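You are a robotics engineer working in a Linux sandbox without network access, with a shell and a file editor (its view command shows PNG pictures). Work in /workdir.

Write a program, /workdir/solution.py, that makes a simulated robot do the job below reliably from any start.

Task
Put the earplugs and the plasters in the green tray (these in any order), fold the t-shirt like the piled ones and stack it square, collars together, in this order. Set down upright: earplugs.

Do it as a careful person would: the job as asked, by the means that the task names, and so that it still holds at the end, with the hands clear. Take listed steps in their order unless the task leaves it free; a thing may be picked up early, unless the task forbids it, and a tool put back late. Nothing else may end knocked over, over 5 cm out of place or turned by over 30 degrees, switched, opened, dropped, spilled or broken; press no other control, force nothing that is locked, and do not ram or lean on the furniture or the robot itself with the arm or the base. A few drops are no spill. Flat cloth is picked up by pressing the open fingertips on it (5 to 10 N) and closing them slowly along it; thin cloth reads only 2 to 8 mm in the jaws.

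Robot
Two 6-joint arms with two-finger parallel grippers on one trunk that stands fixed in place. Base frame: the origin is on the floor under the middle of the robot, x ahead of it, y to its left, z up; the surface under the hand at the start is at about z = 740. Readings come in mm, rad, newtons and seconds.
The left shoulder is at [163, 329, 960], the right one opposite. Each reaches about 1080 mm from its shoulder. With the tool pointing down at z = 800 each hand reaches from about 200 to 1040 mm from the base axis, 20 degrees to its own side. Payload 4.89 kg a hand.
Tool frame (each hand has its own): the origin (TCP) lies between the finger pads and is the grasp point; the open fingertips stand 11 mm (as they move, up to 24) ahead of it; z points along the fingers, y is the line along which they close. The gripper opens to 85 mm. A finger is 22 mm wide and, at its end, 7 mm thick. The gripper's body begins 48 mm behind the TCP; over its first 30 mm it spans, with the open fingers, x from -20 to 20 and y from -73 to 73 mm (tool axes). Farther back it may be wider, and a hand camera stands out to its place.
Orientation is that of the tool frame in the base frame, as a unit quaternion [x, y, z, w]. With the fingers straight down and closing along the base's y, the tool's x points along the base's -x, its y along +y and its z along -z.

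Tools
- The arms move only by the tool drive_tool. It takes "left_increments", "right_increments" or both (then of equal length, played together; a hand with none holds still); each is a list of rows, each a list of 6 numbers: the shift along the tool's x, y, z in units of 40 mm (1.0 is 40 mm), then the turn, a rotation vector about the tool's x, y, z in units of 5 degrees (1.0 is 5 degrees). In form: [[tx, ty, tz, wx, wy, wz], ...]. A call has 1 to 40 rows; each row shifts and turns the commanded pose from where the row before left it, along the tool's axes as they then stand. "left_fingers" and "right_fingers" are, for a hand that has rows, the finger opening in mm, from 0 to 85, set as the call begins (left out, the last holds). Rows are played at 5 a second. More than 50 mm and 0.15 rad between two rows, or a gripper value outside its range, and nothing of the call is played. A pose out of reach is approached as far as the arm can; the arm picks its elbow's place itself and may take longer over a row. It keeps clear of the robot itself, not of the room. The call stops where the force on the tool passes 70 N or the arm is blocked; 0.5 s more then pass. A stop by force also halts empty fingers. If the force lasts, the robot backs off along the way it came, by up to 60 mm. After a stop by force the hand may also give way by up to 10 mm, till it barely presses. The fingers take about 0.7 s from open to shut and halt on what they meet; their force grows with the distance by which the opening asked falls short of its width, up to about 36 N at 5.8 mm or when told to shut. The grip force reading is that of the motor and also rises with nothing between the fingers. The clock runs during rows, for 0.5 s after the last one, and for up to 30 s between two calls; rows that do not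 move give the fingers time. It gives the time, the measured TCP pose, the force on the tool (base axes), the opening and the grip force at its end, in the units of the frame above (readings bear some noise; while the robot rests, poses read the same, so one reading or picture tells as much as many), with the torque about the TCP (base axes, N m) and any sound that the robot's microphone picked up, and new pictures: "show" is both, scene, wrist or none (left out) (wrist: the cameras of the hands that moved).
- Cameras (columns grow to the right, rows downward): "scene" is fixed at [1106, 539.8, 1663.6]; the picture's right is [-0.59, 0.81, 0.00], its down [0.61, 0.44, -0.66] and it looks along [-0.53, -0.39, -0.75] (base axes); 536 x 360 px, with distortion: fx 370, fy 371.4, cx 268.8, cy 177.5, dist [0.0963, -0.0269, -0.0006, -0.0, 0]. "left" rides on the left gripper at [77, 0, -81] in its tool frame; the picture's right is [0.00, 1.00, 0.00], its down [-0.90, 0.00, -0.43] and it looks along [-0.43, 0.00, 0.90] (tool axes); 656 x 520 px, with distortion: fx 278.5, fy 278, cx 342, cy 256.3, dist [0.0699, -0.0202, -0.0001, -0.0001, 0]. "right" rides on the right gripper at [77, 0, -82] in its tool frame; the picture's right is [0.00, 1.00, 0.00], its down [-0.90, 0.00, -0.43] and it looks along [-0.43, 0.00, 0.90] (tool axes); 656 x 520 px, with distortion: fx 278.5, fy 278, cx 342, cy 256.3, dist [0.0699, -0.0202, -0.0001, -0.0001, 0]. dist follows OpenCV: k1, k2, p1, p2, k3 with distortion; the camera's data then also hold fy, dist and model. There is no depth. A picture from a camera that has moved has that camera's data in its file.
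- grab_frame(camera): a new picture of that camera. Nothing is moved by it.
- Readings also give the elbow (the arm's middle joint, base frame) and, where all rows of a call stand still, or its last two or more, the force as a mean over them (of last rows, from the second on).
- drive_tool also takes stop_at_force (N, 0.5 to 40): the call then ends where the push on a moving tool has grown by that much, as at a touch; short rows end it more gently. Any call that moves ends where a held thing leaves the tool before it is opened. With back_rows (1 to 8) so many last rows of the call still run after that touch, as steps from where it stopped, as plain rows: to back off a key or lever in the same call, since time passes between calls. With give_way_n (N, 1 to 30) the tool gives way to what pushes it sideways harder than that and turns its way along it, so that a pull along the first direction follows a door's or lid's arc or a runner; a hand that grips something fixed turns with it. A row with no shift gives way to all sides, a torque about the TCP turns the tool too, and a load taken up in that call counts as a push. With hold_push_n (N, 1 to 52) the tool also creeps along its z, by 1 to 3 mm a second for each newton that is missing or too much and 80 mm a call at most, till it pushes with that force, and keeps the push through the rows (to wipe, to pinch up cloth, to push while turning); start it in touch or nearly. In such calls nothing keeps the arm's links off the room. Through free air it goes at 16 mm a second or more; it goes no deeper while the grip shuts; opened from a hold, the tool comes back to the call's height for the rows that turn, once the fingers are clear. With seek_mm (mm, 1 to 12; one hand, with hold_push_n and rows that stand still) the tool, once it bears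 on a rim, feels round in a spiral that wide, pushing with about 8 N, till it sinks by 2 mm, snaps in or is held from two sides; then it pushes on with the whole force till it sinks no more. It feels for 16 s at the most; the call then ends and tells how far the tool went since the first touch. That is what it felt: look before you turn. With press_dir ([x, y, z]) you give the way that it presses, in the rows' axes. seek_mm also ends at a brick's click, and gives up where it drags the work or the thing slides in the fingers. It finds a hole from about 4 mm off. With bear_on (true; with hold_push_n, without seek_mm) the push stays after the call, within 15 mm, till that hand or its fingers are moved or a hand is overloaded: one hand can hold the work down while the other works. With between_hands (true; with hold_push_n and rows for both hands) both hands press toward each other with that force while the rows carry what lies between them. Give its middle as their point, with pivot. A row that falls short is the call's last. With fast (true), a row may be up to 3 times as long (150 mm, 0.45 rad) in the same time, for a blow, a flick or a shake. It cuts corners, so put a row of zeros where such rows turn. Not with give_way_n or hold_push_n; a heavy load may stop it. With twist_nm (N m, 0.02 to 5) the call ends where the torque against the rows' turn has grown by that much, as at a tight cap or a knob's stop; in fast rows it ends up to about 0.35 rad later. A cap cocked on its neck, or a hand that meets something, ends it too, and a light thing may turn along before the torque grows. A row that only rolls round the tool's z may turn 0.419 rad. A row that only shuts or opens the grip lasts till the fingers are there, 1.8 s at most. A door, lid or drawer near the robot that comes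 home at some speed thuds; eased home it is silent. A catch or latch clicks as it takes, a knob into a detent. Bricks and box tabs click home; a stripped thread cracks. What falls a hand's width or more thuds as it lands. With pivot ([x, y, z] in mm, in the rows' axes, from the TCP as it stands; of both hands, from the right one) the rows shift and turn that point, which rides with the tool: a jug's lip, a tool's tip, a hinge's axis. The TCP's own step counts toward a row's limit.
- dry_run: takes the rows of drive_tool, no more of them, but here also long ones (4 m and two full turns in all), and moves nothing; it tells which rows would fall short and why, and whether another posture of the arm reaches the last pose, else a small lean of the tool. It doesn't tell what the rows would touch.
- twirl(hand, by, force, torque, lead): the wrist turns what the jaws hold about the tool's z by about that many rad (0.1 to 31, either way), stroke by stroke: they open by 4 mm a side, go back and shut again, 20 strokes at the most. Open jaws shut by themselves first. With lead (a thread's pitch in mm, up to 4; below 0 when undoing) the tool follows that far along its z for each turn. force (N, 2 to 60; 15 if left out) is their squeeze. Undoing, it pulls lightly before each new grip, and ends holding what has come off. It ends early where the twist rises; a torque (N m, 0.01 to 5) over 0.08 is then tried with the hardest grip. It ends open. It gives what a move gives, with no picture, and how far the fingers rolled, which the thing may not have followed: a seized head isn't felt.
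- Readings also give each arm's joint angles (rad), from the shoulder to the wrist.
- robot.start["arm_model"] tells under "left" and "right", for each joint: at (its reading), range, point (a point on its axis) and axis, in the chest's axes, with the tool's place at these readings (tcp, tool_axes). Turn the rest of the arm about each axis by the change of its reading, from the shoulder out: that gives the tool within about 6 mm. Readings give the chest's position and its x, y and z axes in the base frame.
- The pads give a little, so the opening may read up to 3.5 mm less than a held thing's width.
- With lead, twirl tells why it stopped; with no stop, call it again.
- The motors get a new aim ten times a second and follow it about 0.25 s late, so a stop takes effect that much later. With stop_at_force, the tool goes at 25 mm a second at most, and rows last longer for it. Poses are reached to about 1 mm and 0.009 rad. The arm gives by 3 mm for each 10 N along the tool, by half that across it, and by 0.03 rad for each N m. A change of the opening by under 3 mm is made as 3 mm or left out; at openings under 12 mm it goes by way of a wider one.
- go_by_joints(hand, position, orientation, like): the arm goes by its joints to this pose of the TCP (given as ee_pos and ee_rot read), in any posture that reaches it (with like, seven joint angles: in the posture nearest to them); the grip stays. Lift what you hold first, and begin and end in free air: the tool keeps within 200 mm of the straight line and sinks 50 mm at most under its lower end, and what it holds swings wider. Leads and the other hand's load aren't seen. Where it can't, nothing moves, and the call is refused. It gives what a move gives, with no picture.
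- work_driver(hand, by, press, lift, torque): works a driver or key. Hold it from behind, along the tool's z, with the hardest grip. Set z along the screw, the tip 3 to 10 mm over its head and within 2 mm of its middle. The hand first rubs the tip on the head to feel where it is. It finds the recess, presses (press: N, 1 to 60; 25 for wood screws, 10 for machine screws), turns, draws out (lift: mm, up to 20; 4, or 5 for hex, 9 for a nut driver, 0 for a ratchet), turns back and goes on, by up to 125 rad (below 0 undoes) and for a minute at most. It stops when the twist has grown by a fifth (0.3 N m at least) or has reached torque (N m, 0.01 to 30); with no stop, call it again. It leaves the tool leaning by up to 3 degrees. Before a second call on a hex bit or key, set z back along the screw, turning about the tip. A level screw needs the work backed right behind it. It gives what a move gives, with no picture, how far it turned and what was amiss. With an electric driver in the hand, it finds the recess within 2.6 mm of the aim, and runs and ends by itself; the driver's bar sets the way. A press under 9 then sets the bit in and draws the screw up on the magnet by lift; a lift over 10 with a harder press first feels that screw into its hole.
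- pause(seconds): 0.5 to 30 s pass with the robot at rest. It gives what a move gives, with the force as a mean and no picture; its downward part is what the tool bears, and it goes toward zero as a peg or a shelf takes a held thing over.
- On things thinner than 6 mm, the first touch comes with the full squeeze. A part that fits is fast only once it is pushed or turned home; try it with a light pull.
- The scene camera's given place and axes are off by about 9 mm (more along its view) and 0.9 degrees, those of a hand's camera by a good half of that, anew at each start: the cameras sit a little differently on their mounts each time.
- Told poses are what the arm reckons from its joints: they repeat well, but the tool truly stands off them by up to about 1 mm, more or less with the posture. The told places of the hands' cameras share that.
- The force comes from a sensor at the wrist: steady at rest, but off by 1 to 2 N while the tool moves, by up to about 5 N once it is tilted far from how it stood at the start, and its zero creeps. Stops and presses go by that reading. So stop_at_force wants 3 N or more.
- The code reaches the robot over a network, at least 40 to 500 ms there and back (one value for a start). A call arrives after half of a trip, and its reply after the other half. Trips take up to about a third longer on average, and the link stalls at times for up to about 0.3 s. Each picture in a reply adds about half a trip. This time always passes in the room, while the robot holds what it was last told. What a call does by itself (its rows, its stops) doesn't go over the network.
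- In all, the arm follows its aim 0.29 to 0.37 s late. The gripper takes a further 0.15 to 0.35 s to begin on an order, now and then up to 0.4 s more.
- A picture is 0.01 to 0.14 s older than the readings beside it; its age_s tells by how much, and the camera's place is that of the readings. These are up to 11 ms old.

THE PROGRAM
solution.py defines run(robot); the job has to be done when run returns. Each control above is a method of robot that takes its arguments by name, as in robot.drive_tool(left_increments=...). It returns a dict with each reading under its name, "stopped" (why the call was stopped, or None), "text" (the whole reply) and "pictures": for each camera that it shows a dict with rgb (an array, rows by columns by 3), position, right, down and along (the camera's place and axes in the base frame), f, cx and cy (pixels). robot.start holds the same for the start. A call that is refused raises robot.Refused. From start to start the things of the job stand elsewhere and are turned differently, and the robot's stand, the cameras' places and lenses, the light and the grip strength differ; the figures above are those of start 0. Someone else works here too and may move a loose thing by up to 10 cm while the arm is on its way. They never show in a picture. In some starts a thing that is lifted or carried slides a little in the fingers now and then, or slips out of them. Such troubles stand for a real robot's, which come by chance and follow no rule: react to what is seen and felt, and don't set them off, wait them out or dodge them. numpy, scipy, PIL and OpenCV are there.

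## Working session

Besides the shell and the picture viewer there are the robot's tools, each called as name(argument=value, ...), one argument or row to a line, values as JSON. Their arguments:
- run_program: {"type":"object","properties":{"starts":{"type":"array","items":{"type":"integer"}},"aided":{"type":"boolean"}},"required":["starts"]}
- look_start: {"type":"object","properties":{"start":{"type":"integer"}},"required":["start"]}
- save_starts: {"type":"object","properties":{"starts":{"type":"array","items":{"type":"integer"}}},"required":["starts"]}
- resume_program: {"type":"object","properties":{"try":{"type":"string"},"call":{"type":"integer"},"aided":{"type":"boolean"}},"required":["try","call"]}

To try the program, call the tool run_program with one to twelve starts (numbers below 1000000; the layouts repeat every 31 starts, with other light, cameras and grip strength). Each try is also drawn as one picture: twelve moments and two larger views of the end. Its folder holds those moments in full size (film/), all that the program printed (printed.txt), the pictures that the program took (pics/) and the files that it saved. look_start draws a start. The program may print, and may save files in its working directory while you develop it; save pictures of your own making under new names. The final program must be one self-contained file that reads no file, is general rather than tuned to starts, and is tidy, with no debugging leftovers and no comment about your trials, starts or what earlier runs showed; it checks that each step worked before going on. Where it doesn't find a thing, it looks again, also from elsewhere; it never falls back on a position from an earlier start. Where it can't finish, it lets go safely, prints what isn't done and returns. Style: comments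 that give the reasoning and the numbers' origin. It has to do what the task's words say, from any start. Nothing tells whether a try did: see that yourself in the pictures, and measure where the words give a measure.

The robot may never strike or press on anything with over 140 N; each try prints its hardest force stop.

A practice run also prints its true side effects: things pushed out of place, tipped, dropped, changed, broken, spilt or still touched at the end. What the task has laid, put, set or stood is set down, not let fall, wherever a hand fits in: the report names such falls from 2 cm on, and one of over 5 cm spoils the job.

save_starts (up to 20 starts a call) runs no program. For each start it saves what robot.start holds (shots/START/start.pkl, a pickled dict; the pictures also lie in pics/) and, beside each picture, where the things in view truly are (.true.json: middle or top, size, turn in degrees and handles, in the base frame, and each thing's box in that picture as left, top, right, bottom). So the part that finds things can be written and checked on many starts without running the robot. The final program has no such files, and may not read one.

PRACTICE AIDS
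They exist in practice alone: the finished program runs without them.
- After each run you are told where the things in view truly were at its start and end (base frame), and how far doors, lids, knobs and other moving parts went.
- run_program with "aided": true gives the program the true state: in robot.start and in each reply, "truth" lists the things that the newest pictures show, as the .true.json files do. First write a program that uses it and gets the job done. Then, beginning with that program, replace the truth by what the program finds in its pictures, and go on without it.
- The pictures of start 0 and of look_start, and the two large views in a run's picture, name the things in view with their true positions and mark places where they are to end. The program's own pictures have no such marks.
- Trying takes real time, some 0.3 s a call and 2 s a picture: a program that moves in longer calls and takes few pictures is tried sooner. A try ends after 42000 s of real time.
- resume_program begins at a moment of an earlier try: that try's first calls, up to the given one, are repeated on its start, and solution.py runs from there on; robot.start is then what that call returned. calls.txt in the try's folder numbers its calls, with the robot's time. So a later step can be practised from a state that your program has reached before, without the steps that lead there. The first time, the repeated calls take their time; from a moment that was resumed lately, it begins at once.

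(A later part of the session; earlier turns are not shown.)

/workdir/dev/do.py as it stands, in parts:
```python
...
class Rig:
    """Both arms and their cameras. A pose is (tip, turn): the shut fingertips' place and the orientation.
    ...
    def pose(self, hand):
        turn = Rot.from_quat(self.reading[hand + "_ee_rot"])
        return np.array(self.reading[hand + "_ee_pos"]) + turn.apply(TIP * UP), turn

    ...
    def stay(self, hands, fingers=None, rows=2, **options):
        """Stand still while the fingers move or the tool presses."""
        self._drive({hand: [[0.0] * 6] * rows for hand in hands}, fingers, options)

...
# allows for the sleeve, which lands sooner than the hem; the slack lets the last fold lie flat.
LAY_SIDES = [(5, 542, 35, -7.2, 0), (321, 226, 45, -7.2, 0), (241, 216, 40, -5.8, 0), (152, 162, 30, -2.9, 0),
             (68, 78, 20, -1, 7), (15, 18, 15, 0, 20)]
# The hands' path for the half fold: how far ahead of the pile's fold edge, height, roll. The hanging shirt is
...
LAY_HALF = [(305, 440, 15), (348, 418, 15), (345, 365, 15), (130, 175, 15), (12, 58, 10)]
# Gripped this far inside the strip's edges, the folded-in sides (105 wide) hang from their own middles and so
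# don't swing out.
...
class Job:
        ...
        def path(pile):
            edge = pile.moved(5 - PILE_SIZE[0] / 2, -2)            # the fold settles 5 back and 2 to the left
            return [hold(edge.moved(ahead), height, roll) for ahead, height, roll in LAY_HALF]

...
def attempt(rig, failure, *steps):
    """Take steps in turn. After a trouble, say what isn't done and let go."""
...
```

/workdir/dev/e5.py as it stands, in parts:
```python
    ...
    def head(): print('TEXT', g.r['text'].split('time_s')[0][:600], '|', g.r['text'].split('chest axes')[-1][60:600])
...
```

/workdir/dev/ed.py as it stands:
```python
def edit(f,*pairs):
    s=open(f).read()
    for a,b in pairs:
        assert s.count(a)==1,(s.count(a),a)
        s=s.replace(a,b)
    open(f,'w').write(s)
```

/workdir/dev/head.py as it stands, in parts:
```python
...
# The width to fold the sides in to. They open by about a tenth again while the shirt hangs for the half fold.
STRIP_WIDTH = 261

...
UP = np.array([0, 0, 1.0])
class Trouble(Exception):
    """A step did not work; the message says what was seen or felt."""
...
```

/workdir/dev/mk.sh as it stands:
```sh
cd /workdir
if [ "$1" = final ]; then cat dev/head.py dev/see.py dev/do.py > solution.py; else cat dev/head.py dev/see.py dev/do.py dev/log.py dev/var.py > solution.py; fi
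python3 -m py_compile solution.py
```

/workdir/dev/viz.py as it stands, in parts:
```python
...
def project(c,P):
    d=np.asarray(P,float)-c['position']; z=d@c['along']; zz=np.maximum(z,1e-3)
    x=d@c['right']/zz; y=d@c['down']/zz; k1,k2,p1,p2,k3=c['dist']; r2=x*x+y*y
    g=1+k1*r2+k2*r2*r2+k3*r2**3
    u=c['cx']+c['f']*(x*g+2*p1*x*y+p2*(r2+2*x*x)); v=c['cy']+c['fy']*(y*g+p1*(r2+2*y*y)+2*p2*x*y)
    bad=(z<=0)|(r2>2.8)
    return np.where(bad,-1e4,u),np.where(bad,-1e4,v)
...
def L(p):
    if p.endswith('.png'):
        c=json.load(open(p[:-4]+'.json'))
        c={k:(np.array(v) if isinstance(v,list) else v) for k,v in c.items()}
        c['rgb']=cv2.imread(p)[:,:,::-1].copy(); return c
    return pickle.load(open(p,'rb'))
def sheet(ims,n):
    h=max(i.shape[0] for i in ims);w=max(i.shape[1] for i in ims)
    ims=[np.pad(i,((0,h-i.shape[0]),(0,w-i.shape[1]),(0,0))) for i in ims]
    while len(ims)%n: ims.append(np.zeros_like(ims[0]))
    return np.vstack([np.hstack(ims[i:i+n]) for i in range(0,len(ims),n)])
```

View /workdir/runs/011_start52/film.png

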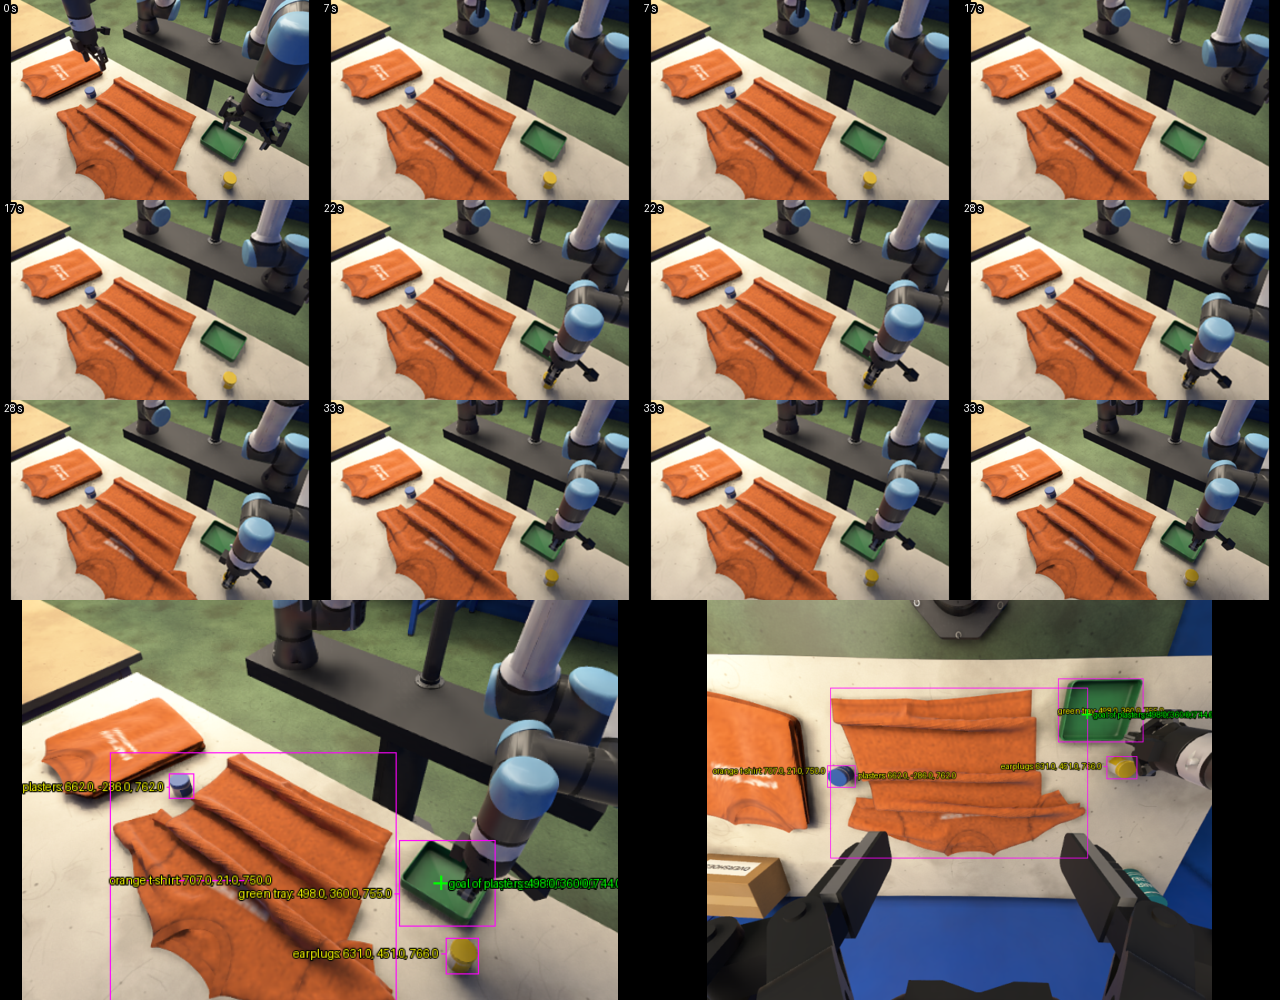

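```bash
cd /workdir; cat > /tmp/e.py <<'EOF'
import sys; sys.path.insert(0,'dev')
from ed import edit
edit('dev/head.py',('STRIP_WIDTH = 261','STRIP_WIDTH = 256'))
edit('dev/do.py',
('''LAY_SIDES = [(5, 542, 35, -7.2, 0), (321, 226, 45, -7.2, 0), (241, 216, 40, -5.8, 0), (152, 162, 30, -2.9, 0),
             (68, 78, 20, -1, 7), (15, 18, 15, 0, 20)]''',
'''LAY_SIDES = [(-4, 541, 35, -7.2, 0), (316, 221, 45, -7.2, 0), (237, 211, 40, -5.8, 0), (149, 159, 30, -2.9, 0),
             (67, 77, 20, -1, 7), (15, 18, 15, 0, 20)]'''),
('the folded-in sides (105 wide)','the folded-in sides (110 wide)'))
EOF
python3 /tmp/e.py
cat > dev/var.py <<'EOF'
VARIANTS = {}
def _run0(robot):
    rig = Rig(robot); job = Job(rig)
    attempt(rig, "tubs", job.survey, job.fill_tray)
EOF
bash dev/mk.sh
```

```text
(no output)
```

run_program(
  starts=[52,58,194,195,196,197,198,199,200,201,202,203],
  aided=true,
)

```text
start 52: the program ran to its end; ended at 62 s after 33 calls; force stops 0; side effects: none; picture: runs/029_start52/film.png
truly, at the start (base frame, mm): earplugs middle [643.0, 449.0, 766.0], turned -155.0 degrees; green tray top [498.0, 360.0, 744.0], turned -90.0 degrees; plasters middle [662.0, -286.0, 762.0], turned -94.0 degrees; orange t-shirt middle [707.0, 21.0, 750.0], its own corners (two of the hem, then the upper outer ends) [[450.0, 206.0, 742.0], [474.0, -268.0, 750.0], [847.0, -293.0, 743.0], [771.0, 388.0, 766.0]], the middle of its top edge [935.0, 64.0, 742.0], 70% lying open; green tray middle [498.0, 360.0, 755.0], turned -90.0 degrees; folded orange t-shirt middle [660.0, -526.0, 769.0], turned -101.0 degrees
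truly, at the end (base frame, mm): earplugs middle [498.0, 394.0, 770.0], turned -154.0 degrees; green tray top [498.0, 360.0, 744.0], turned -90.0 degrees; plasters middle [497.0, 327.0, 766.0], turned -109.0 degrees; orange t-shirt middle [707.0, 21.0, 750.0], its own corners (two of the hem, then the upper outer ends) [[450.0, 206.0, 742.0], [474.0, -268.0, 750.0], [847.0, -293.0, 743.0], [771.0, 388.0, 766.0]], the middle of its top edge [935.0, 64.0, 742.0], 70% lying open; green tray middle [498.0, 360.0, 755.0], turned -90.0 degrees; folded orange t-shirt middle [660.0, -526.0, 769.0], turned -101.0 degrees; folded orange t-shirt middle [662.0, -533.0, 749.0], turned -104.0 degrees

start 58: the program ran to its end; ended at 68 s after 33 calls; force stops 0; side effects: none; picture: runs/029_start58/film.png
truly, at the start (base frame, mm): earplugs middle [728.0, 339.0, 766.0], turned -121.0 degrees; green tray top [598.0, 310.0, 744.0], turned -90.0 degrees; plasters middle [779.0, -344.0, 762.0], turned -72.0 degrees; orange t-shirt middle [807.0, -29.0, 750.0], its own corners (two of the hem, then the upper outer ends) [[550.0, 156.0, 742.0], [574.0, -318.0, 750.0], [947.0, -343.0, 743.0], [871.0, 338.0, 766.0]], the middle of its top edge [1035.0, 14.0, 742.0], 70% lying open; green tray middle [598.0, 310.0, 755.0], turned -90.0 degrees
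truly, at the end (base frame, mm): earplugs middle [598.0, 345.0, 770.0], turned -79.0 degrees; green tray top [598.0, 310.0, 744.0], turned -90.0 degrees; plasters middle [599.0, 277.0, 766.0], turned -57.0 degrees; orange t-shirt middle [807.0, -29.0, 750.0], its own corners (two of the hem, then the upper outer ends) [[550.0, 156.0, 742.0], [574.0, -318.0, 750.0], [947.0, -343.0, 743.0], [871.0, 338.0, 766.0]], the middle of its top edge [1035.0, 14.0, 742.0], 70% lying open; green tray middle [598.0, 310.0, 755.0], turned -90.0 degrees; folded orange t-shirt middle [734.0, -579.0, 769.0], turned -83.0 degrees; folded orange t-shirt middle [739.0, -579.0, 749.0], turned -86.0 degrees

start 194: the program ran to its end; ended at 64 s after 33 calls; force stops 0; side effects: none; picture: runs/029_start194/film.png
truly, at the start (base frame, mm): earplugs middle [752.0, 412.0, 766.0], turned -79.0 degrees; green tray top [598.0, 360.0, 744.0], turned -90.0 degrees; plasters middle [792.0, -304.0, 762.0], turned -92.0 degrees; orange t-shirt middle [807.0, 21.0, 750.0], its own corners (two of the hem, then the upper outer ends) [[550.0, 206.0, 742.0], [574.0, -268.0, 750.0], [947.0, -293.0, 743.0], [871.0, 388.0, 766.0]], the middle of its top edge [1035.0, 64.0, 742.0], 70% lying open; green tray middle [598.0, 360.0, 755.0], turned -90.0 degrees; folded orange t-shirt middle [729.0, -506.0, 769.0], turned -92.0 degrees; folded orange t-shirt middle [734.0, -517.0, 749.0], turned -95.0 degrees
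truly, at the end (base frame, mm): earplugs middle [598.0, 392.0, 770.0], turned -79.0 degrees; green tray top [598.0, 360.0, 744.0], turned -90.0 degrees; plasters middle [598.0, 328.0, 766.0], turned -78.0 degrees; orange t-shirt middle [807.0, 21.0, 750.0], its own corners (two of the hem, then the upper outer ends) [[550.0, 206.0, 742.0], [574.0, -268.0, 750.0], [947.0, -293.0, 743.0], [871.0, 388.0, 766.0]], the middle of its top edge [1035.0, 64.0, 742.0], 70% lying open; green tray middle [598.0, 360.0, 755.0], turned -90.0 degrees; folded orange t-shirt middle [729.0, -506.0, 769.0], turned -92.0 degrees; folded orange t-shirt middle [734.0, -517.0, 749.0], turned -95.0 degrees

start 195: the program ran to its end; ended at 65 s after 33 calls; force stops 0; side effects: none; picture: runs/029_start195/film.png
truly, at the start (base frame, mm): earplugs middle [746.0, 254.0, 766.0], turned -167.0 degrees; green tray top [598.0, 210.0, 744.0], turned -90.0 degrees; plasters middle [733.0, -465.0, 762.0], turned -51.0 degrees; orange t-shirt middle [807.0, -129.0, 750.0], its own corners (two of the hem, then the upper outer ends) [[550.0, 56.0, 742.0], [574.0, -418.0, 750.0], [947.0, -443.0, 743.0], [871.0, 238.0, 766.0]], the middle of its top edge [1035.0, -86.0, 742.0], 70% lying open; green tray middle [598.0, 210.0, 755.0], turned -90.0 degrees; folded orange t-shirt middle [790.0, -702.0, 769.0], turned -80.0 degrees
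truly, at the end (base frame, mm): earplugs middle [599.0, 244.0, 770.0], turned -151.0 degrees; green tray top [598.0, 210.0, 744.0], turned -90.0 degrees; plasters middle [601.0, 176.0, 766.0], turned -52.0 degrees; orange t-shirt middle [807.0, -129.0, 750.0], its own corners (two of the hem, then the upper outer ends) [[550.0, 56.0, 742.0], [574.0, -418.0, 750.0], [947.0, -443.0, 743.0], [871.0, 238.0, 766.0]], the middle of its top edge [1035.0, -86.0, 742.0], 70% lying open; green tray middle [598.0, 210.0, 755.0], turned -90.0 degrees

start 196: the program ran to its end; ended at 64 s after 33 calls; force stops 0; side effects: none; picture: runs/029_start196/film.png
truly, at the start (base frame, mm): earplugs middle [664.0, 325.0, 766.0], turned -75.0 degrees; green tray top [548.0, 360.0, 744.0], turned -90.0 degrees; plasters middle [690.0, -291.0, 762.0], turned -85.0 degrees; orange t-shirt middle [757.0, 21.0, 750.0], its own corners (two of the hem, then the upper outer ends) [[500.0, 206.0, 742.0], [524.0, -268.0, 750.0], [897.0, -293.0, 743.0], [821.0, 388.0, 766.0]], the middle of its top edge [985.0, 64.0, 742.0], 70% lying open; green tray middle [548.0, 360.0, 755.0], turned -90.0 degrees; folded orange t-shirt middle [756.0, -545.0, 769.0], turned -90.0 degrees; folded orange t-shirt middle [762.0, -553.0, 749.0], turned -93.0 degrees
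truly, at the end (base frame, mm): earplugs middle [550.0, 394.0, 770.0], turned -30.0 degrees; green tray top [548.0, 360.0, 744.0], turned -90.0 degrees; plasters middle [548.0, 328.0, 766.0], turned -84.0 degrees; orange t-shirt middle [757.0, 21.0, 750.0], its own corners (two of the hem, then the upper outer ends) [[500.0, 206.0, 742.0], [524.0, -268.0, 750.0], [897.0, -293.0, 743.0], [821.0, 388.0, 766.0]], the middle of its top edge [985.0, 64.0, 742.0], 70% lying open; green tray middle [548.0, 360.0, 755.0], turned -90.0 degrees; folded orange t-shirt middle [756.0, -545.0, 769.0], turned -90.0 degrees; folded orange t-shirt middle [762.0, -553.0, 749.0], turned -93.0 degrees

start 197: the program ran to its end; ended at 62 s after 33 calls; force stops 0; side effects: none; picture: runs/029_start197/film.png
truly, at the start (base frame, mm): earplugs middle [737.0, 175.0, 766.0], turned -109.0 degrees; green tray top [598.0, 210.0, 744.0], turned -90.0 degrees; plasters middle [768.0, -452.0, 762.0], turned -70.0 degrees; orange t-shirt middle [807.0, -129.0, 750.0], its own corners (two of the hem, then the upper outer ends) [[550.0, 56.0, 742.0], [574.0, -418.0, 750.0], [947.0, -443.0, 743.0], [871.0, 238.0, 766.0]], the middle of its top edge [1035.0, -86.0, 742.0], 70% lying open; green tray middle [598.0, 210.0, 755.0], turned -90.0 degrees
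truly, at the end (base frame, mm): earplugs middle [598.0, 245.0, 770.0], turned -154.0 degrees; green tray top [598.0, 210.0, 744.0], turned -90.0 degrees; plasters middle [598.0, 175.0, 766.0], turned -70.0 degrees; orange t-shirt middle [807.0, -129.0, 750.0], its own corners (two of the hem, then the upper outer ends) [[550.0, 56.0, 742.0], [574.0, -418.0, 750.0], [947.0, -443.0, 743.0], [871.0, 238.0, 766.0]], the middle of its top edge [1035.0, -86.0, 742.0], 70% lying open; green tray middle [598.0, 210.0, 755.0], turned -90.0 degrees; folded orange t-shirt middle [736.0, -668.0, 769.0], turned -97.0 degrees; folded orange t-shirt middle [740.0, -681.0, 749.0], turned -99.0 degrees

start 198: the program ran to its end; ended at 69 s after 33 calls; force stops 0; side effects: none; picture: runs/029_start198/film.png
truly, at the start (base frame, mm): earplugs middle [718.0, 377.0, 766.0], turned 103.0 degrees; green tray top [598.0, 260.0, 744.0], turned -90.0 degrees; plasters middle [791.0, -412.0, 762.0], turned -85.0 degrees; orange t-shirt middle [807.0, -79.0, 750.0], its own corners (two of the hem, then the upper outer ends) [[550.0, 106.0, 742.0], [574.0, -368.0, 750.0], [947.0, -393.0, 743.0], [871.0, 288.0, 766.0]], the middle of its top edge [1035.0, -36.0, 742.0], 70% lying open; green tray middle [598.0, 260.0, 755.0], turned -90.0 degrees; folded orange t-shirt middle [785.0, -618.0, 769.0], turned -95.0 degrees; folded orange t-shirt middle [789.0, -633.0, 749.0], turned -98.0 degrees
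truly, at the end (base frame, mm): earplugs middle [598.0, 293.0, 770.0], turned 103.0 degrees; green tray top [598.0, 260.0, 744.0], turned -90.0 degrees; plasters middle [598.0, 227.0, 766.0], turned -85.0 degrees; orange t-shirt middle [807.0, -79.0, 750.0], its own corners (two of the hem, then the upper outer ends) [[550.0, 106.0, 742.0], [574.0, -368.0, 750.0], [947.0, -393.0, 743.0], [871.0, 288.0, 766.0]], the middle of its top edge [1035.0, -36.0, 742.0], 70% lying open; green tray middle [598.0, 260.0, 755.0], turned -90.0 degrees; folded orange t-shirt middle [785.0, -618.0, 769.0], turned -95.0 degrees

start 199: the program ran to its end; ended at 73 s after 33 calls; force stops 0; side effects: none; picture: runs/029_start199/film.png
truly, at the start (base frame, mm): earplugs middle [752.0, 236.0, 766.0], turned 102.0 degrees; green tray top [598.0, 210.0, 744.0], turned -90.0 degrees; plasters middle [718.0, -451.0, 762.0], turned -99.0 degrees; orange t-shirt middle [807.0, -129.0, 750.0], its own corners (two of the hem, then the upper outer ends) [[550.0, 56.0, 742.0], [574.0, -418.0, 750.0], [947.0, -443.0, 743.0], [871.0, 238.0, 766.0]], the middle of its top edge [1035.0, -86.0, 742.0], 70% lying open; green tray middle [598.0, 210.0, 755.0], turned -90.0 degrees
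truly, at the end (base frame, mm): earplugs middle [598.0, 243.0, 770.0], turned 101.0 degrees; green tray top [598.0, 210.0, 744.0], turned -90.0 degrees; plasters middle [598.0, 178.0, 766.0], turned -99.0 degrees; orange t-shirt middle [807.0, -129.0, 750.0], its own corners (two of the hem, then the upper outer ends) [[550.0, 56.0, 742.0], [574.0, -418.0, 750.0], [947.0, -443.0, 743.0], [871.0, 238.0, 766.0]], the middle of its top edge [1035.0, -86.0, 742.0], 70% lying open; green tray middle [598.0, 210.0, 755.0], turned -90.0 degrees

start 200: the program ran to its end; ended at 106 s after 46 calls; force stops 0; side effects: none; picture: runs/029_start200/film.png
truly, at the start (base frame, mm): earplugs middle [802.0, 471.0, 766.0], turned 61.0 degrees; green tray top [548.0, 360.0, 744.0], turned -90.0 degrees; plasters middle [724.0, -276.0, 762.0], turned -97.0 degrees; orange t-shirt middle [757.0, 21.0, 750.0], its own corners (two of the hem, then the upper outer ends) [[500.0, 206.0, 742.0], [524.0, -268.0, 750.0], [897.0, -293.0, 743.0], [821.0, 388.0, 766.0]], the middle of its top edge [985.0, 64.0, 742.0], 70% lying open; green tray middle [548.0, 360.0, 755.0], turned -90.0 degrees; folded orange t-shirt middle [673.0, -513.0, 769.0], turned -85.0 degrees
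truly, at the end (base frame, mm): earplugs middle [548.0, 394.0, 770.0], turned 59.0 degrees; green tray top [548.0, 360.0, 744.0], turned -90.0 degrees; plasters middle [548.0, 326.0, 766.0], turned -126.0 degrees; orange t-shirt middle [757.0, 21.0, 750.0], its own corners (two of the hem, then the upper outer ends) [[500.0, 206.0, 742.0], [524.0, -268.0, 750.0], [897.0, -293.0, 743.0], [821.0, 388.0, 766.0]], the middle of its top edge [985.0, 64.0, 742.0], 70% lying open; green tray middle [548.0, 360.0, 755.0], turned -90.0 degrees; folded orange t-shirt middle [673.0, -513.0, 769.0], turned -85.0 degrees; folded orange t-shirt middle [678.0, -516.0, 749.0], turned -88.0 degrees
Looking again, as the jaws read 0.0 mm where the earplugs should be

start 201: the program ran to its end; ended at 65 s after 33 calls; force stops 0; side effects: none; picture: runs/029_start201/film.png
truly, at the start (base frame, mm): earplugs middle [673.0, 254.0, 766.0], turned -111.0 degrees; green tray top [548.0, 310.0, 744.0], turned -90.0 degrees; plasters middle [748.0, -329.0, 762.0], turned -114.0 degrees; orange t-shirt middle [757.0, -29.0, 750.0], its own corners (two of the hem, then the upper outer ends) [[500.0, 156.0, 742.0], [524.0, -318.0, 750.0], [897.0, -343.0, 743.0], [821.0, 338.0, 766.0]], the middle of its top edge [985.0, 14.0, 742.0], 70% lying open; green tray middle [548.0, 310.0, 755.0], turned -90.0 degrees; folded orange t-shirt middle [723.0, -574.0, 769.0], turned -98.0 degrees; folded orange t-shirt middle [726.0, -584.0, 749.0], turned -101.0 degrees
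truly, at the end (base frame, mm): earplugs middle [549.0, 345.0, 770.0], turned -156.0 degrees; green tray top [548.0, 310.0, 744.0], turned -90.0 degrees; plasters middle [550.0, 276.0, 766.0], turned -100.0 degrees; orange t-shirt middle [757.0, -29.0, 750.0], its own corners (two of the hem, then the upper outer ends) [[500.0, 156.0, 742.0], [524.0, -318.0, 750.0], [897.0, -343.0, 743.0], [821.0, 338.0, 766.0]], the middle of its top edge [985.0, 14.0, 742.0], 70% lying open; green tray middle [548.0, 310.0, 755.0], turned -90.0 degrees; folded orange t-shirt middle [723.0, -574.0, 769.0], turned -98.0 degrees; folded orange t-shirt middle [726.0, -584.0, 749.0], turned -101.0 degrees

start 202: the program ran to its end; ended at 71 s after 33 calls; force stops 0; side effects: none; picture: runs/029_start202/film.png
truly, at the start (base frame, mm): earplugs middle [730.0, 231.0, 766.0], turned -102.0 degrees; green tray top [548.0, 210.0, 744.0], turned -90.0 degrees; plasters middle [651.0, -438.0, 762.0], turned -94.0 degrees; orange t-shirt middle [757.0, -129.0, 750.0], its own corners (two of the hem, then the upper outer ends) [[500.0, 56.0, 742.0], [524.0, -418.0, 750.0], [897.0, -443.0, 743.0], [821.0, 238.0, 766.0]], the middle of its top edge [985.0, -86.0, 742.0], 70% lying open; green tray middle [548.0, 210.0, 755.0], turned -90.0 degrees
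truly, at the end (base frame, mm): earplugs middle [548.0, 245.0, 770.0], turned -132.0 degrees; green tray top [548.0, 210.0, 744.0], turned -90.0 degrees; plasters middle [549.0, 176.0, 766.0], turned -97.0 degrees; orange t-shirt middle [757.0, -129.0, 750.0], its own corners (two of the hem, then the upper outer ends) [[500.0, 56.0, 742.0], [524.0, -418.0, 750.0], [897.0, -443.0, 743.0], [821.0, 238.0, 766.0]], the middle of its top edge [985.0, -86.0, 742.0], 70% lying open; green tray middle [548.0, 210.0, 755.0], turned -90.0 degrees; folded orange t-shirt middle [717.0, -645.0, 769.0], turned -96.0 degrees; folded orange t-shirt middle [721.0, -659.0, 749.0], turned -98.0 degrees

start 203: the program ran to its end; ended at 66 s after 33 calls; force stops 0; side effects: none; picture: runs/029_start203/film.png
truly, at the start (base frame, mm): earplugs middle [760.0, 483.0, 766.0], turned -32.0 degrees; green tray top [548.0, 410.0, 744.0], turned -90.0 degrees; plasters middle [726.0, -245.0, 762.0], turned -84.0 degrees; orange t-shirt middle [757.0, 71.0, 750.0], its own corners (two of the hem, then the upper outer ends) [[500.0, 256.0, 742.0], [524.0, -218.0, 750.0], [897.0, -243.0, 743.0], [821.0, 438.0, 766.0]], the middle of its top edge [985.0, 114.0, 742.0], 70% lying open; green tray middle [548.0, 410.0, 755.0], turned -90.0 degrees; folded orange t-shirt middle [678.0, -469.0, 769.0], turned -84.0 degrees
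truly, at the end (base frame, mm): earplugs middle [547.0, 441.0, 770.0], turned -34.0 degrees; green tray top [548.0, 410.0, 744.0], turned -90.0 degrees; plasters middle [547.0, 377.0, 766.0], turned -69.0 degrees; orange t-shirt middle [757.0, 71.0, 750.0], its own corners (two of the hem, then the upper outer ends) [[500.0, 256.0, 742.0], [524.0, -218.0, 750.0], [897.0, -243.0, 743.0], [821.0, 438.0, 766.0]], the middle of its top edge [985.0, 114.0, 742.0], 70% lying open; green tray middle [548.0, 410.0, 755.0], turned -90.0 degrees; folded orange t-shirt middle [678.0, -469.0, 769.0], turned -84.0 degrees; folded orange t-shirt middle [683.0, -470.0, 749.0], turned -86.0 degrees
```

```bash
cd /workdir; cat > dev/var.py <<'EOF'
DROP = None
VARIANTS = {204+i: dict(DROP=d) for i, d in enumerate([('left',.0),('left',.15),('left',.3),('left',.45),('left',.6),('right',.0),('right',.15),('right',.3),('right',.45),('right',.6),('right',.72),('right',.85)])}
_move0 = Rig.move
def _move1(self, *stations, step=45, fingers=None):
    global DROP
    if DROP and step == 35 and list(stations[0]) == [DROP[0]]:
        h, f = DROP; DROP = None
        a, b = stations[0][h], stations[1][h]
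        def mid(f): return {h: (a[0] + f * (b[0] - a[0]), a[1] * Rot.from_rotvec(f * (a[1].inv() * b[1]).as_rotvec()))}
        _move0(self, stations[0], mid(f), step=35)
        _move0(self, mid(min(1, f + 110 / np.linalg.norm(b[0] - a[0]))), step=35, fingers=62)
        _move0(self, {h: (self.pose(h)[0] + 60 * UP, self.pose(h)[1])}, fingers=62)
        self.stay([h], fingers=0)
        raise Trouble('test drop')
    _move0(self, *stations, step=step, fingers=fingers)
Rig.move = _move1
def _run0(robot):
    rig = Rig(robot); job = Job(rig)
    attempt(rig, "tubs", job.survey, job.fill_tray)
EOF
bash dev/mk.sh
```

```text
(no output)
```

run_program(
  starts=[204,205,206,207,208,209,210,211,212,213,214,215],
  aided=true,
)

```text
start 204: the program ran to its end; ended at 235 s after 118 calls; force stops 0; side effects: earplugs was let fall 3 cm into its place; picture: runs/030_start204/film.png
truly, at the start (base frame, mm): earplugs middle [676.0, 514.0, 766.0], turned 172.0 degrees; green tray top [548.0, 410.0, 744.0], turned -90.0 degrees; plasters middle [680.0, -244.0, 762.0], turned -90.0 degrees; orange t-shirt middle [757.0, 71.0, 750.0], its own corners (two of the hem, then the upper outer ends) [[500.0, 256.0, 742.0], [524.0, -218.0, 750.0], [897.0, -243.0, 743.0], [821.0, 438.0, 766.0]], the middle of its top edge [985.0, 114.0, 742.0], 70% lying open; green tray middle [548.0, 410.0, 755.0], turned -90.0 degrees
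truly, at the end (base frame, mm): earplugs middle [693.0, 599.0, 762.0], turned 123.0 degrees; green tray top [548.0, 410.0, 744.0], turned -90.0 degrees; plasters middle [680.0, -244.0, 762.0], turned -90.0 degrees; orange t-shirt middle [757.0, 71.0, 750.0], its own corners (two of the hem, then the upper outer ends) [[500.0, 256.0, 742.0], [524.0, -218.0, 750.0], [897.0, -243.0, 743.0], [821.0, 438.0, 766.0]], the middle of its top edge [985.0, 114.0, 742.0], 70% lying open; green tray middle [548.0, 410.0, 755.0], turned -90.0 degrees; folded orange t-shirt middle [703.0, -475.0, 769.0], turned -91.0 degrees; folded orange t-shirt middle [708.0, -485.0, 749.0], turned -93.0 degrees
Looking again, as the jaws read 0.0 mm where the earplugs should be
Looking again, as test drop
Looking again, as the tub of earplugs is not where it was seen
Looking again, as the tub of earplugs is not where it was seen
Looking again, as the tub of earplugs is not where it was seen
Looking again, as the tub of earplugs is not where it was seen
Not done: tubs, as the tubs don't stay in their places.

start 205: the program ran to its end; ended at 177 s after 103 calls; force stops 0; side effects: none; picture: runs/030_start205/film.png
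truly, at the start (base frame, mm): earplugs middle [747.0, 315.0, 766.0], turned -104.0 degrees; green tray top [548.0, 260.0, 744.0], turned -90.0 degrees; plasters middle [729.0, -415.0, 762.0], turned -81.0 degrees; orange t-shirt middle [757.0, -79.0, 750.0], its own corners (two of the hem, then the upper outer ends) [[500.0, 106.0, 742.0], [524.0, -368.0, 750.0], [897.0, -393.0, 743.0], [821.0, 288.0, 766.0]], the middle of its top edge [985.0, -36.0, 742.0], 70% lying open; green tray middle [548.0, 260.0, 755.0], turned -90.0 degrees
truly, at the end (base frame, mm): earplugs middle [752.0, 327.0, 761.0], turned -76.0 degrees; green tray top [548.0, 260.0, 744.0], turned -90.0 degrees; plasters middle [729.0, -415.0, 762.0], turned -81.0 degrees; orange t-shirt middle [757.0, -79.0, 750.0], its own corners (two of the hem, then the upper outer ends) [[500.0, 106.0, 742.0], [524.0, -368.0, 750.0], [897.0, -393.0, 743.0], [821.0, 288.0, 766.0]], the middle of its top edge [985.0, -36.0, 742.0], 70% lying open; folded orange t-shirt middle [692.0, -642.0, 769.0], turned -85.0 degrees; folded orange t-shirt middle [697.0, -644.0, 749.0], turned -87.0 degrees
Looking again, as test drop
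Looking again, as the jaws read 56.0 mm where the earplugs should be
Looking again, as the jaws read 56.0 mm where the earplugs should be
Looking again, as the jaws read 55.2 mm where the earplugs should be
Looking again, as the jaws read 55.2 mm where the earplugs should be
Looking again, as the jaws read 55.2 mm where the earplugs should be
Not done: tubs, as the tubs don't stay in their places.

start 206: the program ran to its end; ended at 240 s after 112 calls; force stops 0; side effects: none; picture: runs/030_start206/film.png
truly, at the start (base frame, mm): earplugs middle [745.0, 253.0, 766.0], turned -95.0 degrees; green tray top [598.0, 260.0, 744.0], turned -90.0 degrees; plasters middle [672.0, -421.0, 762.0], turned -100.0 degrees; orange t-shirt middle [807.0, -79.0, 750.0], its own corners (two of the hem, then the upper outer ends) [[550.0, 106.0, 742.0], [574.0, -368.0, 750.0], [947.0, -393.0, 743.0], [871.0, 288.0, 766.0]], the middle of its top edge [1035.0, -36.0, 742.0], 70% lying open; green tray middle [598.0, 260.0, 755.0], turned -90.0 degrees
truly, at the end (base frame, mm): earplugs middle [580.0, 273.0, 766.0], turned -90.0 degrees; green tray top [598.0, 260.0, 744.0], turned -90.0 degrees; plasters middle [672.0, -421.0, 762.0], turned -100.0 degrees; orange t-shirt middle [807.0, -79.0, 750.0], its own corners (two of the hem, then the upper outer ends) [[550.0, 106.0, 742.0], [574.0, -368.0, 750.0], [947.0, -393.0, 743.0], [871.0, 288.0, 766.0]], the middle of its top edge [1035.0, -36.0, 742.0], 70% lying open; folded orange t-shirt middle [738.0, -631.0, 769.0], turned -89.0 degrees; folded orange t-shirt middle [744.0, -639.0, 749.0], turned -92.0 degrees
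Looking again, as test drop
Looking again, as the tub of earplugs is not where it was seen
Looking again, as the tub of earplugs is not where it was seen
Looking again, as the tub of earplugs is not where it was seen
Looking again, as the tub of earplugs is not where it was seen
Looking again, as the tub of earplugs is not where it was seen
Not done: tubs, as the tubs don't stay in their places.

start 207: the program ran to its end; ended at 98 s after 51 calls; force stops 0; side effects: none; picture: runs/030_start207/film.png
truly, at the start (base frame, mm): earplugs middle [643.0, 449.0, 766.0], turned -155.0 degrees; green tray top [498.0, 360.0, 744.0], turned -90.0 degrees; plasters middle [662.0, -286.0, 762.0], turned -94.0 degrees; orange t-shirt middle [707.0, 21.0, 750.0], its own corners (two of the hem, then the upper outer ends) [[450.0, 206.0, 742.0], [474.0, -268.0, 750.0], [847.0, -293.0, 743.0], [771.0, 388.0, 766.0]], the middle of its top edge [935.0, 64.0, 742.0], 70% lying open; green tray middle [498.0, 360.0, 755.0], turned -90.0 degrees; folded orange t-shirt middle [660.0, -526.0, 769.0], turned -101.0 degrees; folded orange t-shirt middle [662.0, -533.0, 749.0], turned -104.0 degrees
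truly, at the end (base frame, mm): earplugs middle [493.0, 396.0, 766.0], turned -179.0 degrees; green tray top [494.0, 360.0, 744.0], turned -90.0 degrees; plasters middle [494.0, 325.0, 766.0], turned -109.0 degrees; orange t-shirt middle [707.0, 21.0, 750.0], its own corners (two of the hem, then the upper outer ends) [[450.0, 206.0, 742.0], [474.0, -268.0, 750.0], [847.0, -293.0, 743.0], [771.0, 388.0, 766.0]], the middle of its top edge [935.0, 64.0, 742.0], 70% lying open; green tray middle [494.0, 360.0, 755.0], turned -90.0 degrees; folded orange t-shirt middle [660.0, -526.0, 769.0], turned -101.0 degrees; folded orange t-shirt middle [662.0, -533.0, 749.0], turned -104.0 degrees
Looking again, as test drop

start 208: the program ran to its end; ended at 112 s after 49 calls; force stops 0; side effects: none; picture: runs/030_start208/film.png
truly, at the start (base frame, mm): earplugs middle [836.0, 356.0, 766.0], turned 14.0 degrees; green tray top [598.0, 210.0, 744.0], turned -90.0 degrees; plasters middle [797.0, -430.0, 762.0], turned -80.0 degrees; orange t-shirt middle [807.0, -129.0, 750.0], its own corners (two of the hem, then the upper outer ends) [[550.0, 56.0, 742.0], [574.0, -418.0, 750.0], [947.0, -443.0, 743.0], [871.0, 238.0, 766.0]], the middle of its top edge [1035.0, -86.0, 742.0], 70% lying open; green tray middle [598.0, 210.0, 755.0], turned -90.0 degrees
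truly, at the end (base frame, mm): earplugs middle [597.0, 243.0, 770.0], turned 39.0 degrees; green tray top [597.0, 209.0, 744.0], turned -89.0 degrees; plasters middle [596.0, 175.0, 766.0], turned -64.0 degrees; orange t-shirt middle [807.0, -129.0, 750.0], its own corners (two of the hem, then the upper outer ends) [[550.0, 56.0, 742.0], [574.0, -418.0, 750.0], [947.0, -443.0, 743.0], [871.0, 238.0, 766.0]], the middle of its top edge [1035.0, -86.0, 742.0], 70% lying open; green tray middle [597.0, 209.0, 755.0], turned -89.0 degrees; folded orange t-shirt middle [760.0, -687.0, 769.0], turned -77.0 degrees
Looking again, as test drop

start 209: the program ran to its end; ended at 96 s after 49 calls; force stops 0; side effects: none; picture: runs/030_start209/film.png
truly, at the start (base frame, mm): earplugs middle [717.0, 363.0, 766.0], turned 160.0 degrees; green tray top [598.0, 260.0, 744.0], turned -90.0 degrees; plasters middle [666.0, -406.0, 762.0], turned -87.0 degrees; orange t-shirt middle [807.0, -79.0, 750.0], its own corners (two of the hem, then the upper outer ends) [[550.0, 106.0, 742.0], [574.0, -368.0, 750.0], [947.0, -393.0, 743.0], [871.0, 288.0, 766.0]], the middle of its top edge [1035.0, -36.0, 742.0], 70% lying open; green tray middle [598.0, 260.0, 755.0], turned -90.0 degrees
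truly, at the end (base frame, mm): earplugs middle [600.0, 293.0, 770.0], turned 175.0 degrees; green tray top [598.0, 260.0, 744.0], turned -90.0 degrees; plasters middle [599.0, 228.0, 766.0], turned -78.0 degrees; orange t-shirt middle [807.0, -79.0, 750.0], its own corners (two of the hem, then the upper outer ends) [[550.0, 106.0, 742.0], [580.0, -370.0, 748.0], [947.0, -393.0, 743.0], [871.0, 288.0, 766.0]], the middle of its top edge [1035.0, -36.0, 742.0], 70% lying open; green tray middle [598.0, 260.0, 755.0], turned -90.0 degrees; folded orange t-shirt middle [767.0, -609.0, 769.0], turned -93.0 degrees; folded orange t-shirt middle [772.0, -622.0, 749.0], turned -96.0 degrees
Looking again, as test drop

start 210: the program ran to its end; ended at 101 s after 49 calls; force stops 0; side effects: none; picture: runs/030_start210/film.png
truly, at the start (base frame, mm): earplugs middle [723.0, 258.0, 766.0], turned 158.0 degrees; green tray top [598.0, 260.0, 744.0], turned -90.0 degrees; plasters middle [729.0, -393.0, 762.0], turned -81.0 degrees; orange t-shirt middle [807.0, -79.0, 750.0], its own corners (two of the hem, then the upper outer ends) [[550.0, 106.0, 742.0], [574.0, -368.0, 750.0], [947.0, -393.0, 743.0], [871.0, 288.0, 766.0]], the middle of its top edge [1035.0, -36.0, 742.0], 70% lying open; green tray middle [598.0, 260.0, 755.0], turned -90.0 degrees
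truly, at the end (base frame, mm): earplugs middle [599.0, 293.0, 770.0], turned -156.0 degrees; green tray top [598.0, 260.0, 744.0], turned -90.0 degrees; plasters middle [599.0, 224.0, 766.0], turned -77.0 degrees; orange t-shirt middle [807.0, -79.0, 750.0], its own corners (two of the hem, then the upper outer ends) [[550.0, 106.0, 742.0], [574.0, -368.0, 750.0], [947.0, -393.0, 743.0], [871.0, 288.0, 766.0]], the middle of its top edge [1035.0, -36.0, 742.0], 70% lying open; green tray middle [598.0, 260.0, 755.0], turned -90.0 degrees
Looking again, as test drop

start 211: the program ran to its end; ended at 90 s after 49 calls; force stops 0; side effects: none; picture: runs/030_start211/film.png
truly, at the start (base frame, mm): earplugs middle [705.0, 341.0, 766.0], turned -52.0 degrees; green tray top [548.0, 210.0, 744.0], turned -90.0 degrees; plasters middle [711.0, -462.0, 762.0], turned -89.0 degrees; orange t-shirt middle [757.0, -129.0, 750.0], its own corners (two of the hem, then the upper outer ends) [[500.0, 56.0, 742.0], [524.0, -418.0, 750.0], [897.0, -443.0, 743.0], [821.0, 238.0, 766.0]], the middle of its top edge [985.0, -86.0, 742.0], 70% lying open; green tray middle [548.0, 210.0, 755.0], turned -90.0 degrees; folded orange t-shirt middle [705.0, -695.0, 769.0], turned -85.0 degrees
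truly, at the end (base frame, mm): earplugs middle [547.0, 244.0, 770.0], turned -52.0 degrees; green tray top [548.0, 210.0, 744.0], turned -90.0 degrees; plasters middle [546.0, 175.0, 766.0], turned -81.0 degrees; orange t-shirt middle [757.0, -129.0, 750.0], its own corners (two of the hem, then the upper outer ends) [[500.0, 56.0, 742.0], [524.0, -418.0, 750.0], [897.0, -443.0, 743.0], [821.0, 238.0, 766.0]], the middle of its top edge [985.0, -86.0, 742.0], 70% lying open; green tray middle [548.0, 210.0, 755.0], turned -90.0 degrees; folded orange t-shirt middle [705.0, -695.0, 769.0], turned -85.0 degrees; folded orange t-shirt middle [710.0, -698.0, 749.0], turned -88.0 degrees
Looking again, as test drop

start 212: the program ran to its end; ended at 270 s after 169 calls; force stops 0; side effects: none; picture: runs/030_start212/film.png
truly, at the start (base frame, mm): earplugs middle [713.0, 360.0, 766.0], turned -65.0 degrees; green tray top [548.0, 360.0, 744.0], turned -90.0 degrees; plasters middle [720.0, -275.0, 762.0], turned -86.0 degrees; orange t-shirt middle [757.0, 21.0, 750.0], its own corners (two of the hem, then the upper outer ends) [[500.0, 206.0, 742.0], [524.0, -268.0, 750.0], [897.0, -293.0, 743.0], [821.0, 388.0, 766.0]], the middle of its top edge [985.0, 64.0, 742.0], 70% lying open; green tray middle [548.0, 360.0, 755.0], turned -90.0 degrees
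truly, at the end (base frame, mm): earplugs middle [549.0, 395.0, 770.0], turned -66.0 degrees; green tray top [548.0, 360.0, 744.0], turned -90.0 degrees; plasters middle [654.0, 24.0, 765.0], turned -97.0 degrees; orange t-shirt middle [757.0, 21.0, 750.0], its own corners (two of the hem, then the upper outer ends) [[500.0, 206.0, 742.0], [524.0, -268.0, 750.0], [897.0, -293.0, 743.0], [821.0, 388.0, 766.0]], the middle of its top edge [985.0, 64.0, 742.0], 70% lying open; green tray middle [548.0, 360.0, 755.0], turned -90.0 degrees; folded orange t-shirt middle [703.0, -517.0, 769.0], turned -89.0 degrees; folded orange t-shirt middle [710.0, -525.0, 749.0], turned -91.0 degrees
Looking again, as test drop
Looking again, as the tray can't be seen
Looking again, as the tray can't be seen
Looking again, as the tray can't be seen
Looking again, as the tray can't be seen
Looking again, as the tray can't be seen
Not done: tubs, as the tubs don't stay in their places.

start 213: the program ran to its end; ended at 311 s after 181 calls; force stops 0; side effects: none; picture: runs/030_start213/film.png
truly, at the start (base frame, mm): earplugs middle [728.0, 339.0, 766.0], turned -121.0 degrees; green tray top [598.0, 310.0, 744.0], turned -90.0 degrees; plasters middle [779.0, -344.0, 762.0], turned -72.0 degrees; orange t-shirt middle [807.0, -29.0, 750.0], its own corners (two of the hem, then the upper outer ends) [[550.0, 156.0, 742.0], [574.0, -318.0, 750.0], [947.0, -343.0, 743.0], [871.0, 338.0, 766.0]], the middle of its top edge [1035.0, 14.0, 742.0], 70% lying open; green tray middle [598.0, 310.0, 755.0], turned -90.0 degrees
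truly, at the end (base frame, mm): earplugs middle [599.0, 340.0, 770.0], turned -77.0 degrees; green tray top [598.0, 310.0, 744.0], turned -90.0 degrees; plasters middle [665.0, 85.0, 765.0], turned -56.0 degrees; orange t-shirt middle [806.0, -29.0, 749.0], its own corners (two of the hem, then the upper outer ends) [[547.0, 161.0, 742.0], [573.0, -319.0, 745.0], [947.0, -343.0, 743.0], [871.0, 338.0, 766.0]], the middle of its top edge [1035.0, 14.0, 742.0], 70% lying open; folded orange t-shirt middle [734.0, -579.0, 769.0], turned -83.0 degrees; folded orange t-shirt middle [739.0, -579.0, 749.0], turned -86.0 degrees; green tray middle [598.0, 310.0, 755.0], turned -90.0 degrees
Looking again, as test drop
Looking again, as the tray can't be seen
Looking again, as the tray can't be seen
Looking again, as the tray can't be seen
Looking again, as the tray can't be seen
Looking again, as the tray can't be seen
Not done: tubs, as the tubs don't stay in their places.

start 214: the program ran to its end; ended at 293 s after 181 calls; force stops 0; side effects: wj plasters was dropped, not set down; plasters was let fall 5 cm into its place; picture: runs/030_start214/film.png
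truly, at the start (base frame, mm): earplugs middle [697.0, 383.0, 766.0], turned 60.0 degrees; green tray top [548.0, 410.0, 744.0], turned -90.0 degrees; plasters middle [740.0, -246.0, 762.0], turned -66.0 degrees; orange t-shirt middle [757.0, 71.0, 750.0], its own corners (two of the hem, then the upper outer ends) [[500.0, 256.0, 742.0], [524.0, -218.0, 750.0], [897.0, -243.0, 743.0], [821.0, 438.0, 766.0]], the middle of its top edge [985.0, 114.0, 742.0], 70% lying open; green tray middle [548.0, 410.0, 755.0], turned -90.0 degrees
truly, at the end (base frame, mm): earplugs middle [550.0, 445.0, 770.0], turned 45.0 degrees; green tray top [548.0, 410.0, 744.0], turned -90.0 degrees; plasters middle [601.0, 203.0, 765.0], turned -57.0 degrees; orange t-shirt middle [756.0, 71.0, 750.0], its own corners (two of the hem, then the upper outer ends) [[494.0, 258.0, 742.0], [524.0, -219.0, 748.0], [897.0, -243.0, 743.0], [821.0, 438.0, 766.0]], the middle of its top edge [985.0, 114.0, 742.0], 70% lying open; green tray middle [548.0, 410.0, 755.0], turned -90.0 degrees; folded orange t-shirt middle [751.0, -478.0, 769.0], turned -79.0 degrees; folded orange t-shirt middle [755.0, -478.0, 749.0], turned -82.0 degrees
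Looking again, as test drop
Looking again, as the tray can't be seen
Looking again, as the tray can't be seen
Looking again, as the tray can't be seen
Looking again, as the tray can't be seen
Looking again, as the tray can't be seen
Not done: tubs, as the tubs don't stay in their places.

start 215: the program ran to its end; ended at 290 s after 181 calls; force stops 0; side effects: wj plasters was dropped, not set down; plasters was let fall 6 cm into its place; picture: runs/030_start215/film.png
truly, at the start (base frame, mm): earplugs middle [778.0, 359.0, 766.0], turned 62.0 degrees; green tray top [598.0, 260.0, 744.0], turned -90.0 degrees; plasters middle [745.0, -391.0, 762.0], turned -101.0 degrees; orange t-shirt middle [807.0, -79.0, 750.0], its own corners (two of the hem, then the upper outer ends) [[550.0, 106.0, 742.0], [574.0, -368.0, 750.0], [947.0, -393.0, 743.0], [871.0, 288.0, 766.0]], the middle of its top edge [1035.0, -36.0, 742.0], 70% lying open; green tray middle [598.0, 260.0, 755.0], turned -90.0 degrees
truly, at the end (base frame, mm): earplugs middle [599.0, 293.0, 770.0], turned 57.0 degrees; green tray top [598.0, 261.0, 744.0], turned -90.0 degrees; plasters middle [637.0, 148.0, 762.0], turned -100.0 degrees; orange t-shirt middle [807.0, -79.0, 750.0], its own corners (two of the hem, then the upper outer ends) [[550.0, 106.0, 742.0], [574.0, -368.0, 750.0], [947.0, -393.0, 743.0], [871.0, 288.0, 766.0]], the middle of its top edge [1035.0, -36.0, 742.0], 70% lying open; green tray middle [598.0, 261.0, 755.0], turned -90.0 degrees; folded orange t-shirt middle [769.0, -606.0, 769.0], turned -82.0 degrees; folded orange t-shirt middle [774.0, -605.0, 749.0], turned -85.0 degrees
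Looking again, as test drop
Looking again, as the tray can't be seen
Looking again, as the tray can't be seen
Looking again, as the tray can't be seen
Looking again, as the tray can't be seen
Looking again, as the tray can't be seen
Not done: tubs, as the tubs don't stay in their places.
```

```bash
cd /workdir; for n in 204 205 206 207; do echo == $n; grep -n "view\|>>" runs/030_start$n/log.txt | sed -n '8,26p' | cut -d: -f2- | cut -c1-110 | tr '\n' ';'; echo; done; python3 - <<'EOF'
import sys; sys.path.insert(0,'dev')
from viz import *
c=L(sorted(glob.glob('runs/030_start205/v0*_left.pkl'))[6]); 
for t in c['truth']: 
    if 'ear' in t['name'] or 'plast' in t['name']: print(t)
EOF
```

```text
== 204
>> cal 248 1.9;#11 view left;#18 view left;>> tray [548.7 411.4] 90.3 {'earplugs': None, 'plasters': None};#20 view left;>> the tub of earplugs [646.8 573.4];#22 view right;>> the tub of plasters [ 678.6 -244.1];#24 view left;#29 view right;>> tray [548.6 411.4] 89.9;#36 view left;>> tray [547.9 411. ] 89.7 {'earplugs': None, 'plasters': None};#38 view left;#40 view left;>> the tub of earplugs [693.6 602.2];#42 view right;>> the tub of plasters [ 678.8 -244.4];#44 view left;
== 205
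>> cal 757 0.7;#11 view left;#16 view right;>> tray [548.9 260. ] 89.7;#23 view left;>> tray [549.2 260.2] 89.9 {'earplugs': array([735.2, 328.4]), 'plasters': None};#25 view right;>> the tub of plasters [ 728.3 -414.5];#27 view left;#29 view left;#38 view left;>> tray [549.5 260.3] 89.8 {'earplugs': array([738.1, 327.8]), 'plasters': None};#40 view right;>> the tub of plasters [ 728.7 -414.9];#42 view left;#45 view left;#54 view left;>> tray [549.2 260.2] 90.0 {'earplugs': array([739.7, 327.6]), 'plasters': None};#56 view right;
== 206
>> cal 743 0.9;#11 view left;#16 view right;>> tray [597.8 261.3] 89.8;#23 view left;>> tray [597.6 260.6] 90.1 {'earplugs': array([574.6, 272.4]), 'plasters': None};#25 view right;>> the tub of plasters [ 671.2 -420. ];#27 view left;#30 view left;>> the tub of earplugs [577.4 271.2];#32 view left;#35 view left;>> the tub of earplugs [577.1 270.7];#37 view left;#39 view left;>> the tub of earplugs [577.1 271.7];#41 view left;>> tray [598.1 260.7] 90.5 {'earplugs': array([574., 273.]), 'plasters': None};
== 207
>> cal 791 0.8;#11 view left;#16 view right;>> tray [498.5 360.1] 90.0;#23 view left;>> tray [499.2 360. ] 89.9 {'earplugs': array([522.4, 337.7]), 'plasters': None};#25 view right;>> the tub of plasters [ 660.2 -286.1];#27 view left;#29 view left;#34 view right;>> tray [494.2 360.7] 90.7;#40 view right;#45 view left;>> tray [494.  359.4] 89.8;#51 view left;>> tray [495.4 360.2] 90.2 {'earplugs': array([483.4, 392.4]), 'plasters': array([494.9, 325.3])};
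{'name': 'earplugs', 'centre': [738.0, 330.0, 762.0], 'size': [44.0, 44.0, 52.0], 'yaw': -74.0, 'tilt': 89, 'foot_top_z': [730.0, 793.0]}
{'name': 'plasters', 'centre': [729.0, -415.0, 762.0], 'size': [48.0, 48.0, 44.0], 'yaw': -81.0, 'tilt': 0, 'foot_top_z': [740.0, 784.0]}
```

```bash
cd /workdir; python3 - <<'EOF'
import sys; sys.path.insert(0,'dev')
from viz import *
ims=[]
for f in ['204/v011_left','204/v038_left','204/v040_left','204/v044_left','205/v023_left','205/v027_left','205/v029_left','206/v023_left','206/v027_left','206/v030_left','207/v023_left','207/v029_left','207/v051_left','208/v023_left','208/v027_left','209/v011_left']:
    try: c=L('runs/030_start'+f+'.pkl')
    except Exception as e: print(f,e); continue
    t=[t for t in c['truth'] if 'ear' in t['name']]
    if not t: print(f,'no truth'); continue
    u,v=project(c,np.array(t[0]['centre'])); r=int(278*62/np.linalg.norm(c['position']-t[0]['centre']))
    im=cv2.getRectSubPix(c['rgb'][:,:,::-1].copy(),(2*r,2*r),(float(u),float(v))); im=cv2.resize(im,(300,300),interpolation=cv2.INTER_CUBIC)
    cv2.putText(im,f+f" t{t[0]['tilt']}",(3,15),0,.5,(255,0,255),1); ims.append(im)
cv2.imwrite('v/a.png',sheet(ims,4))
EOF
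```

```text
(no output)
```

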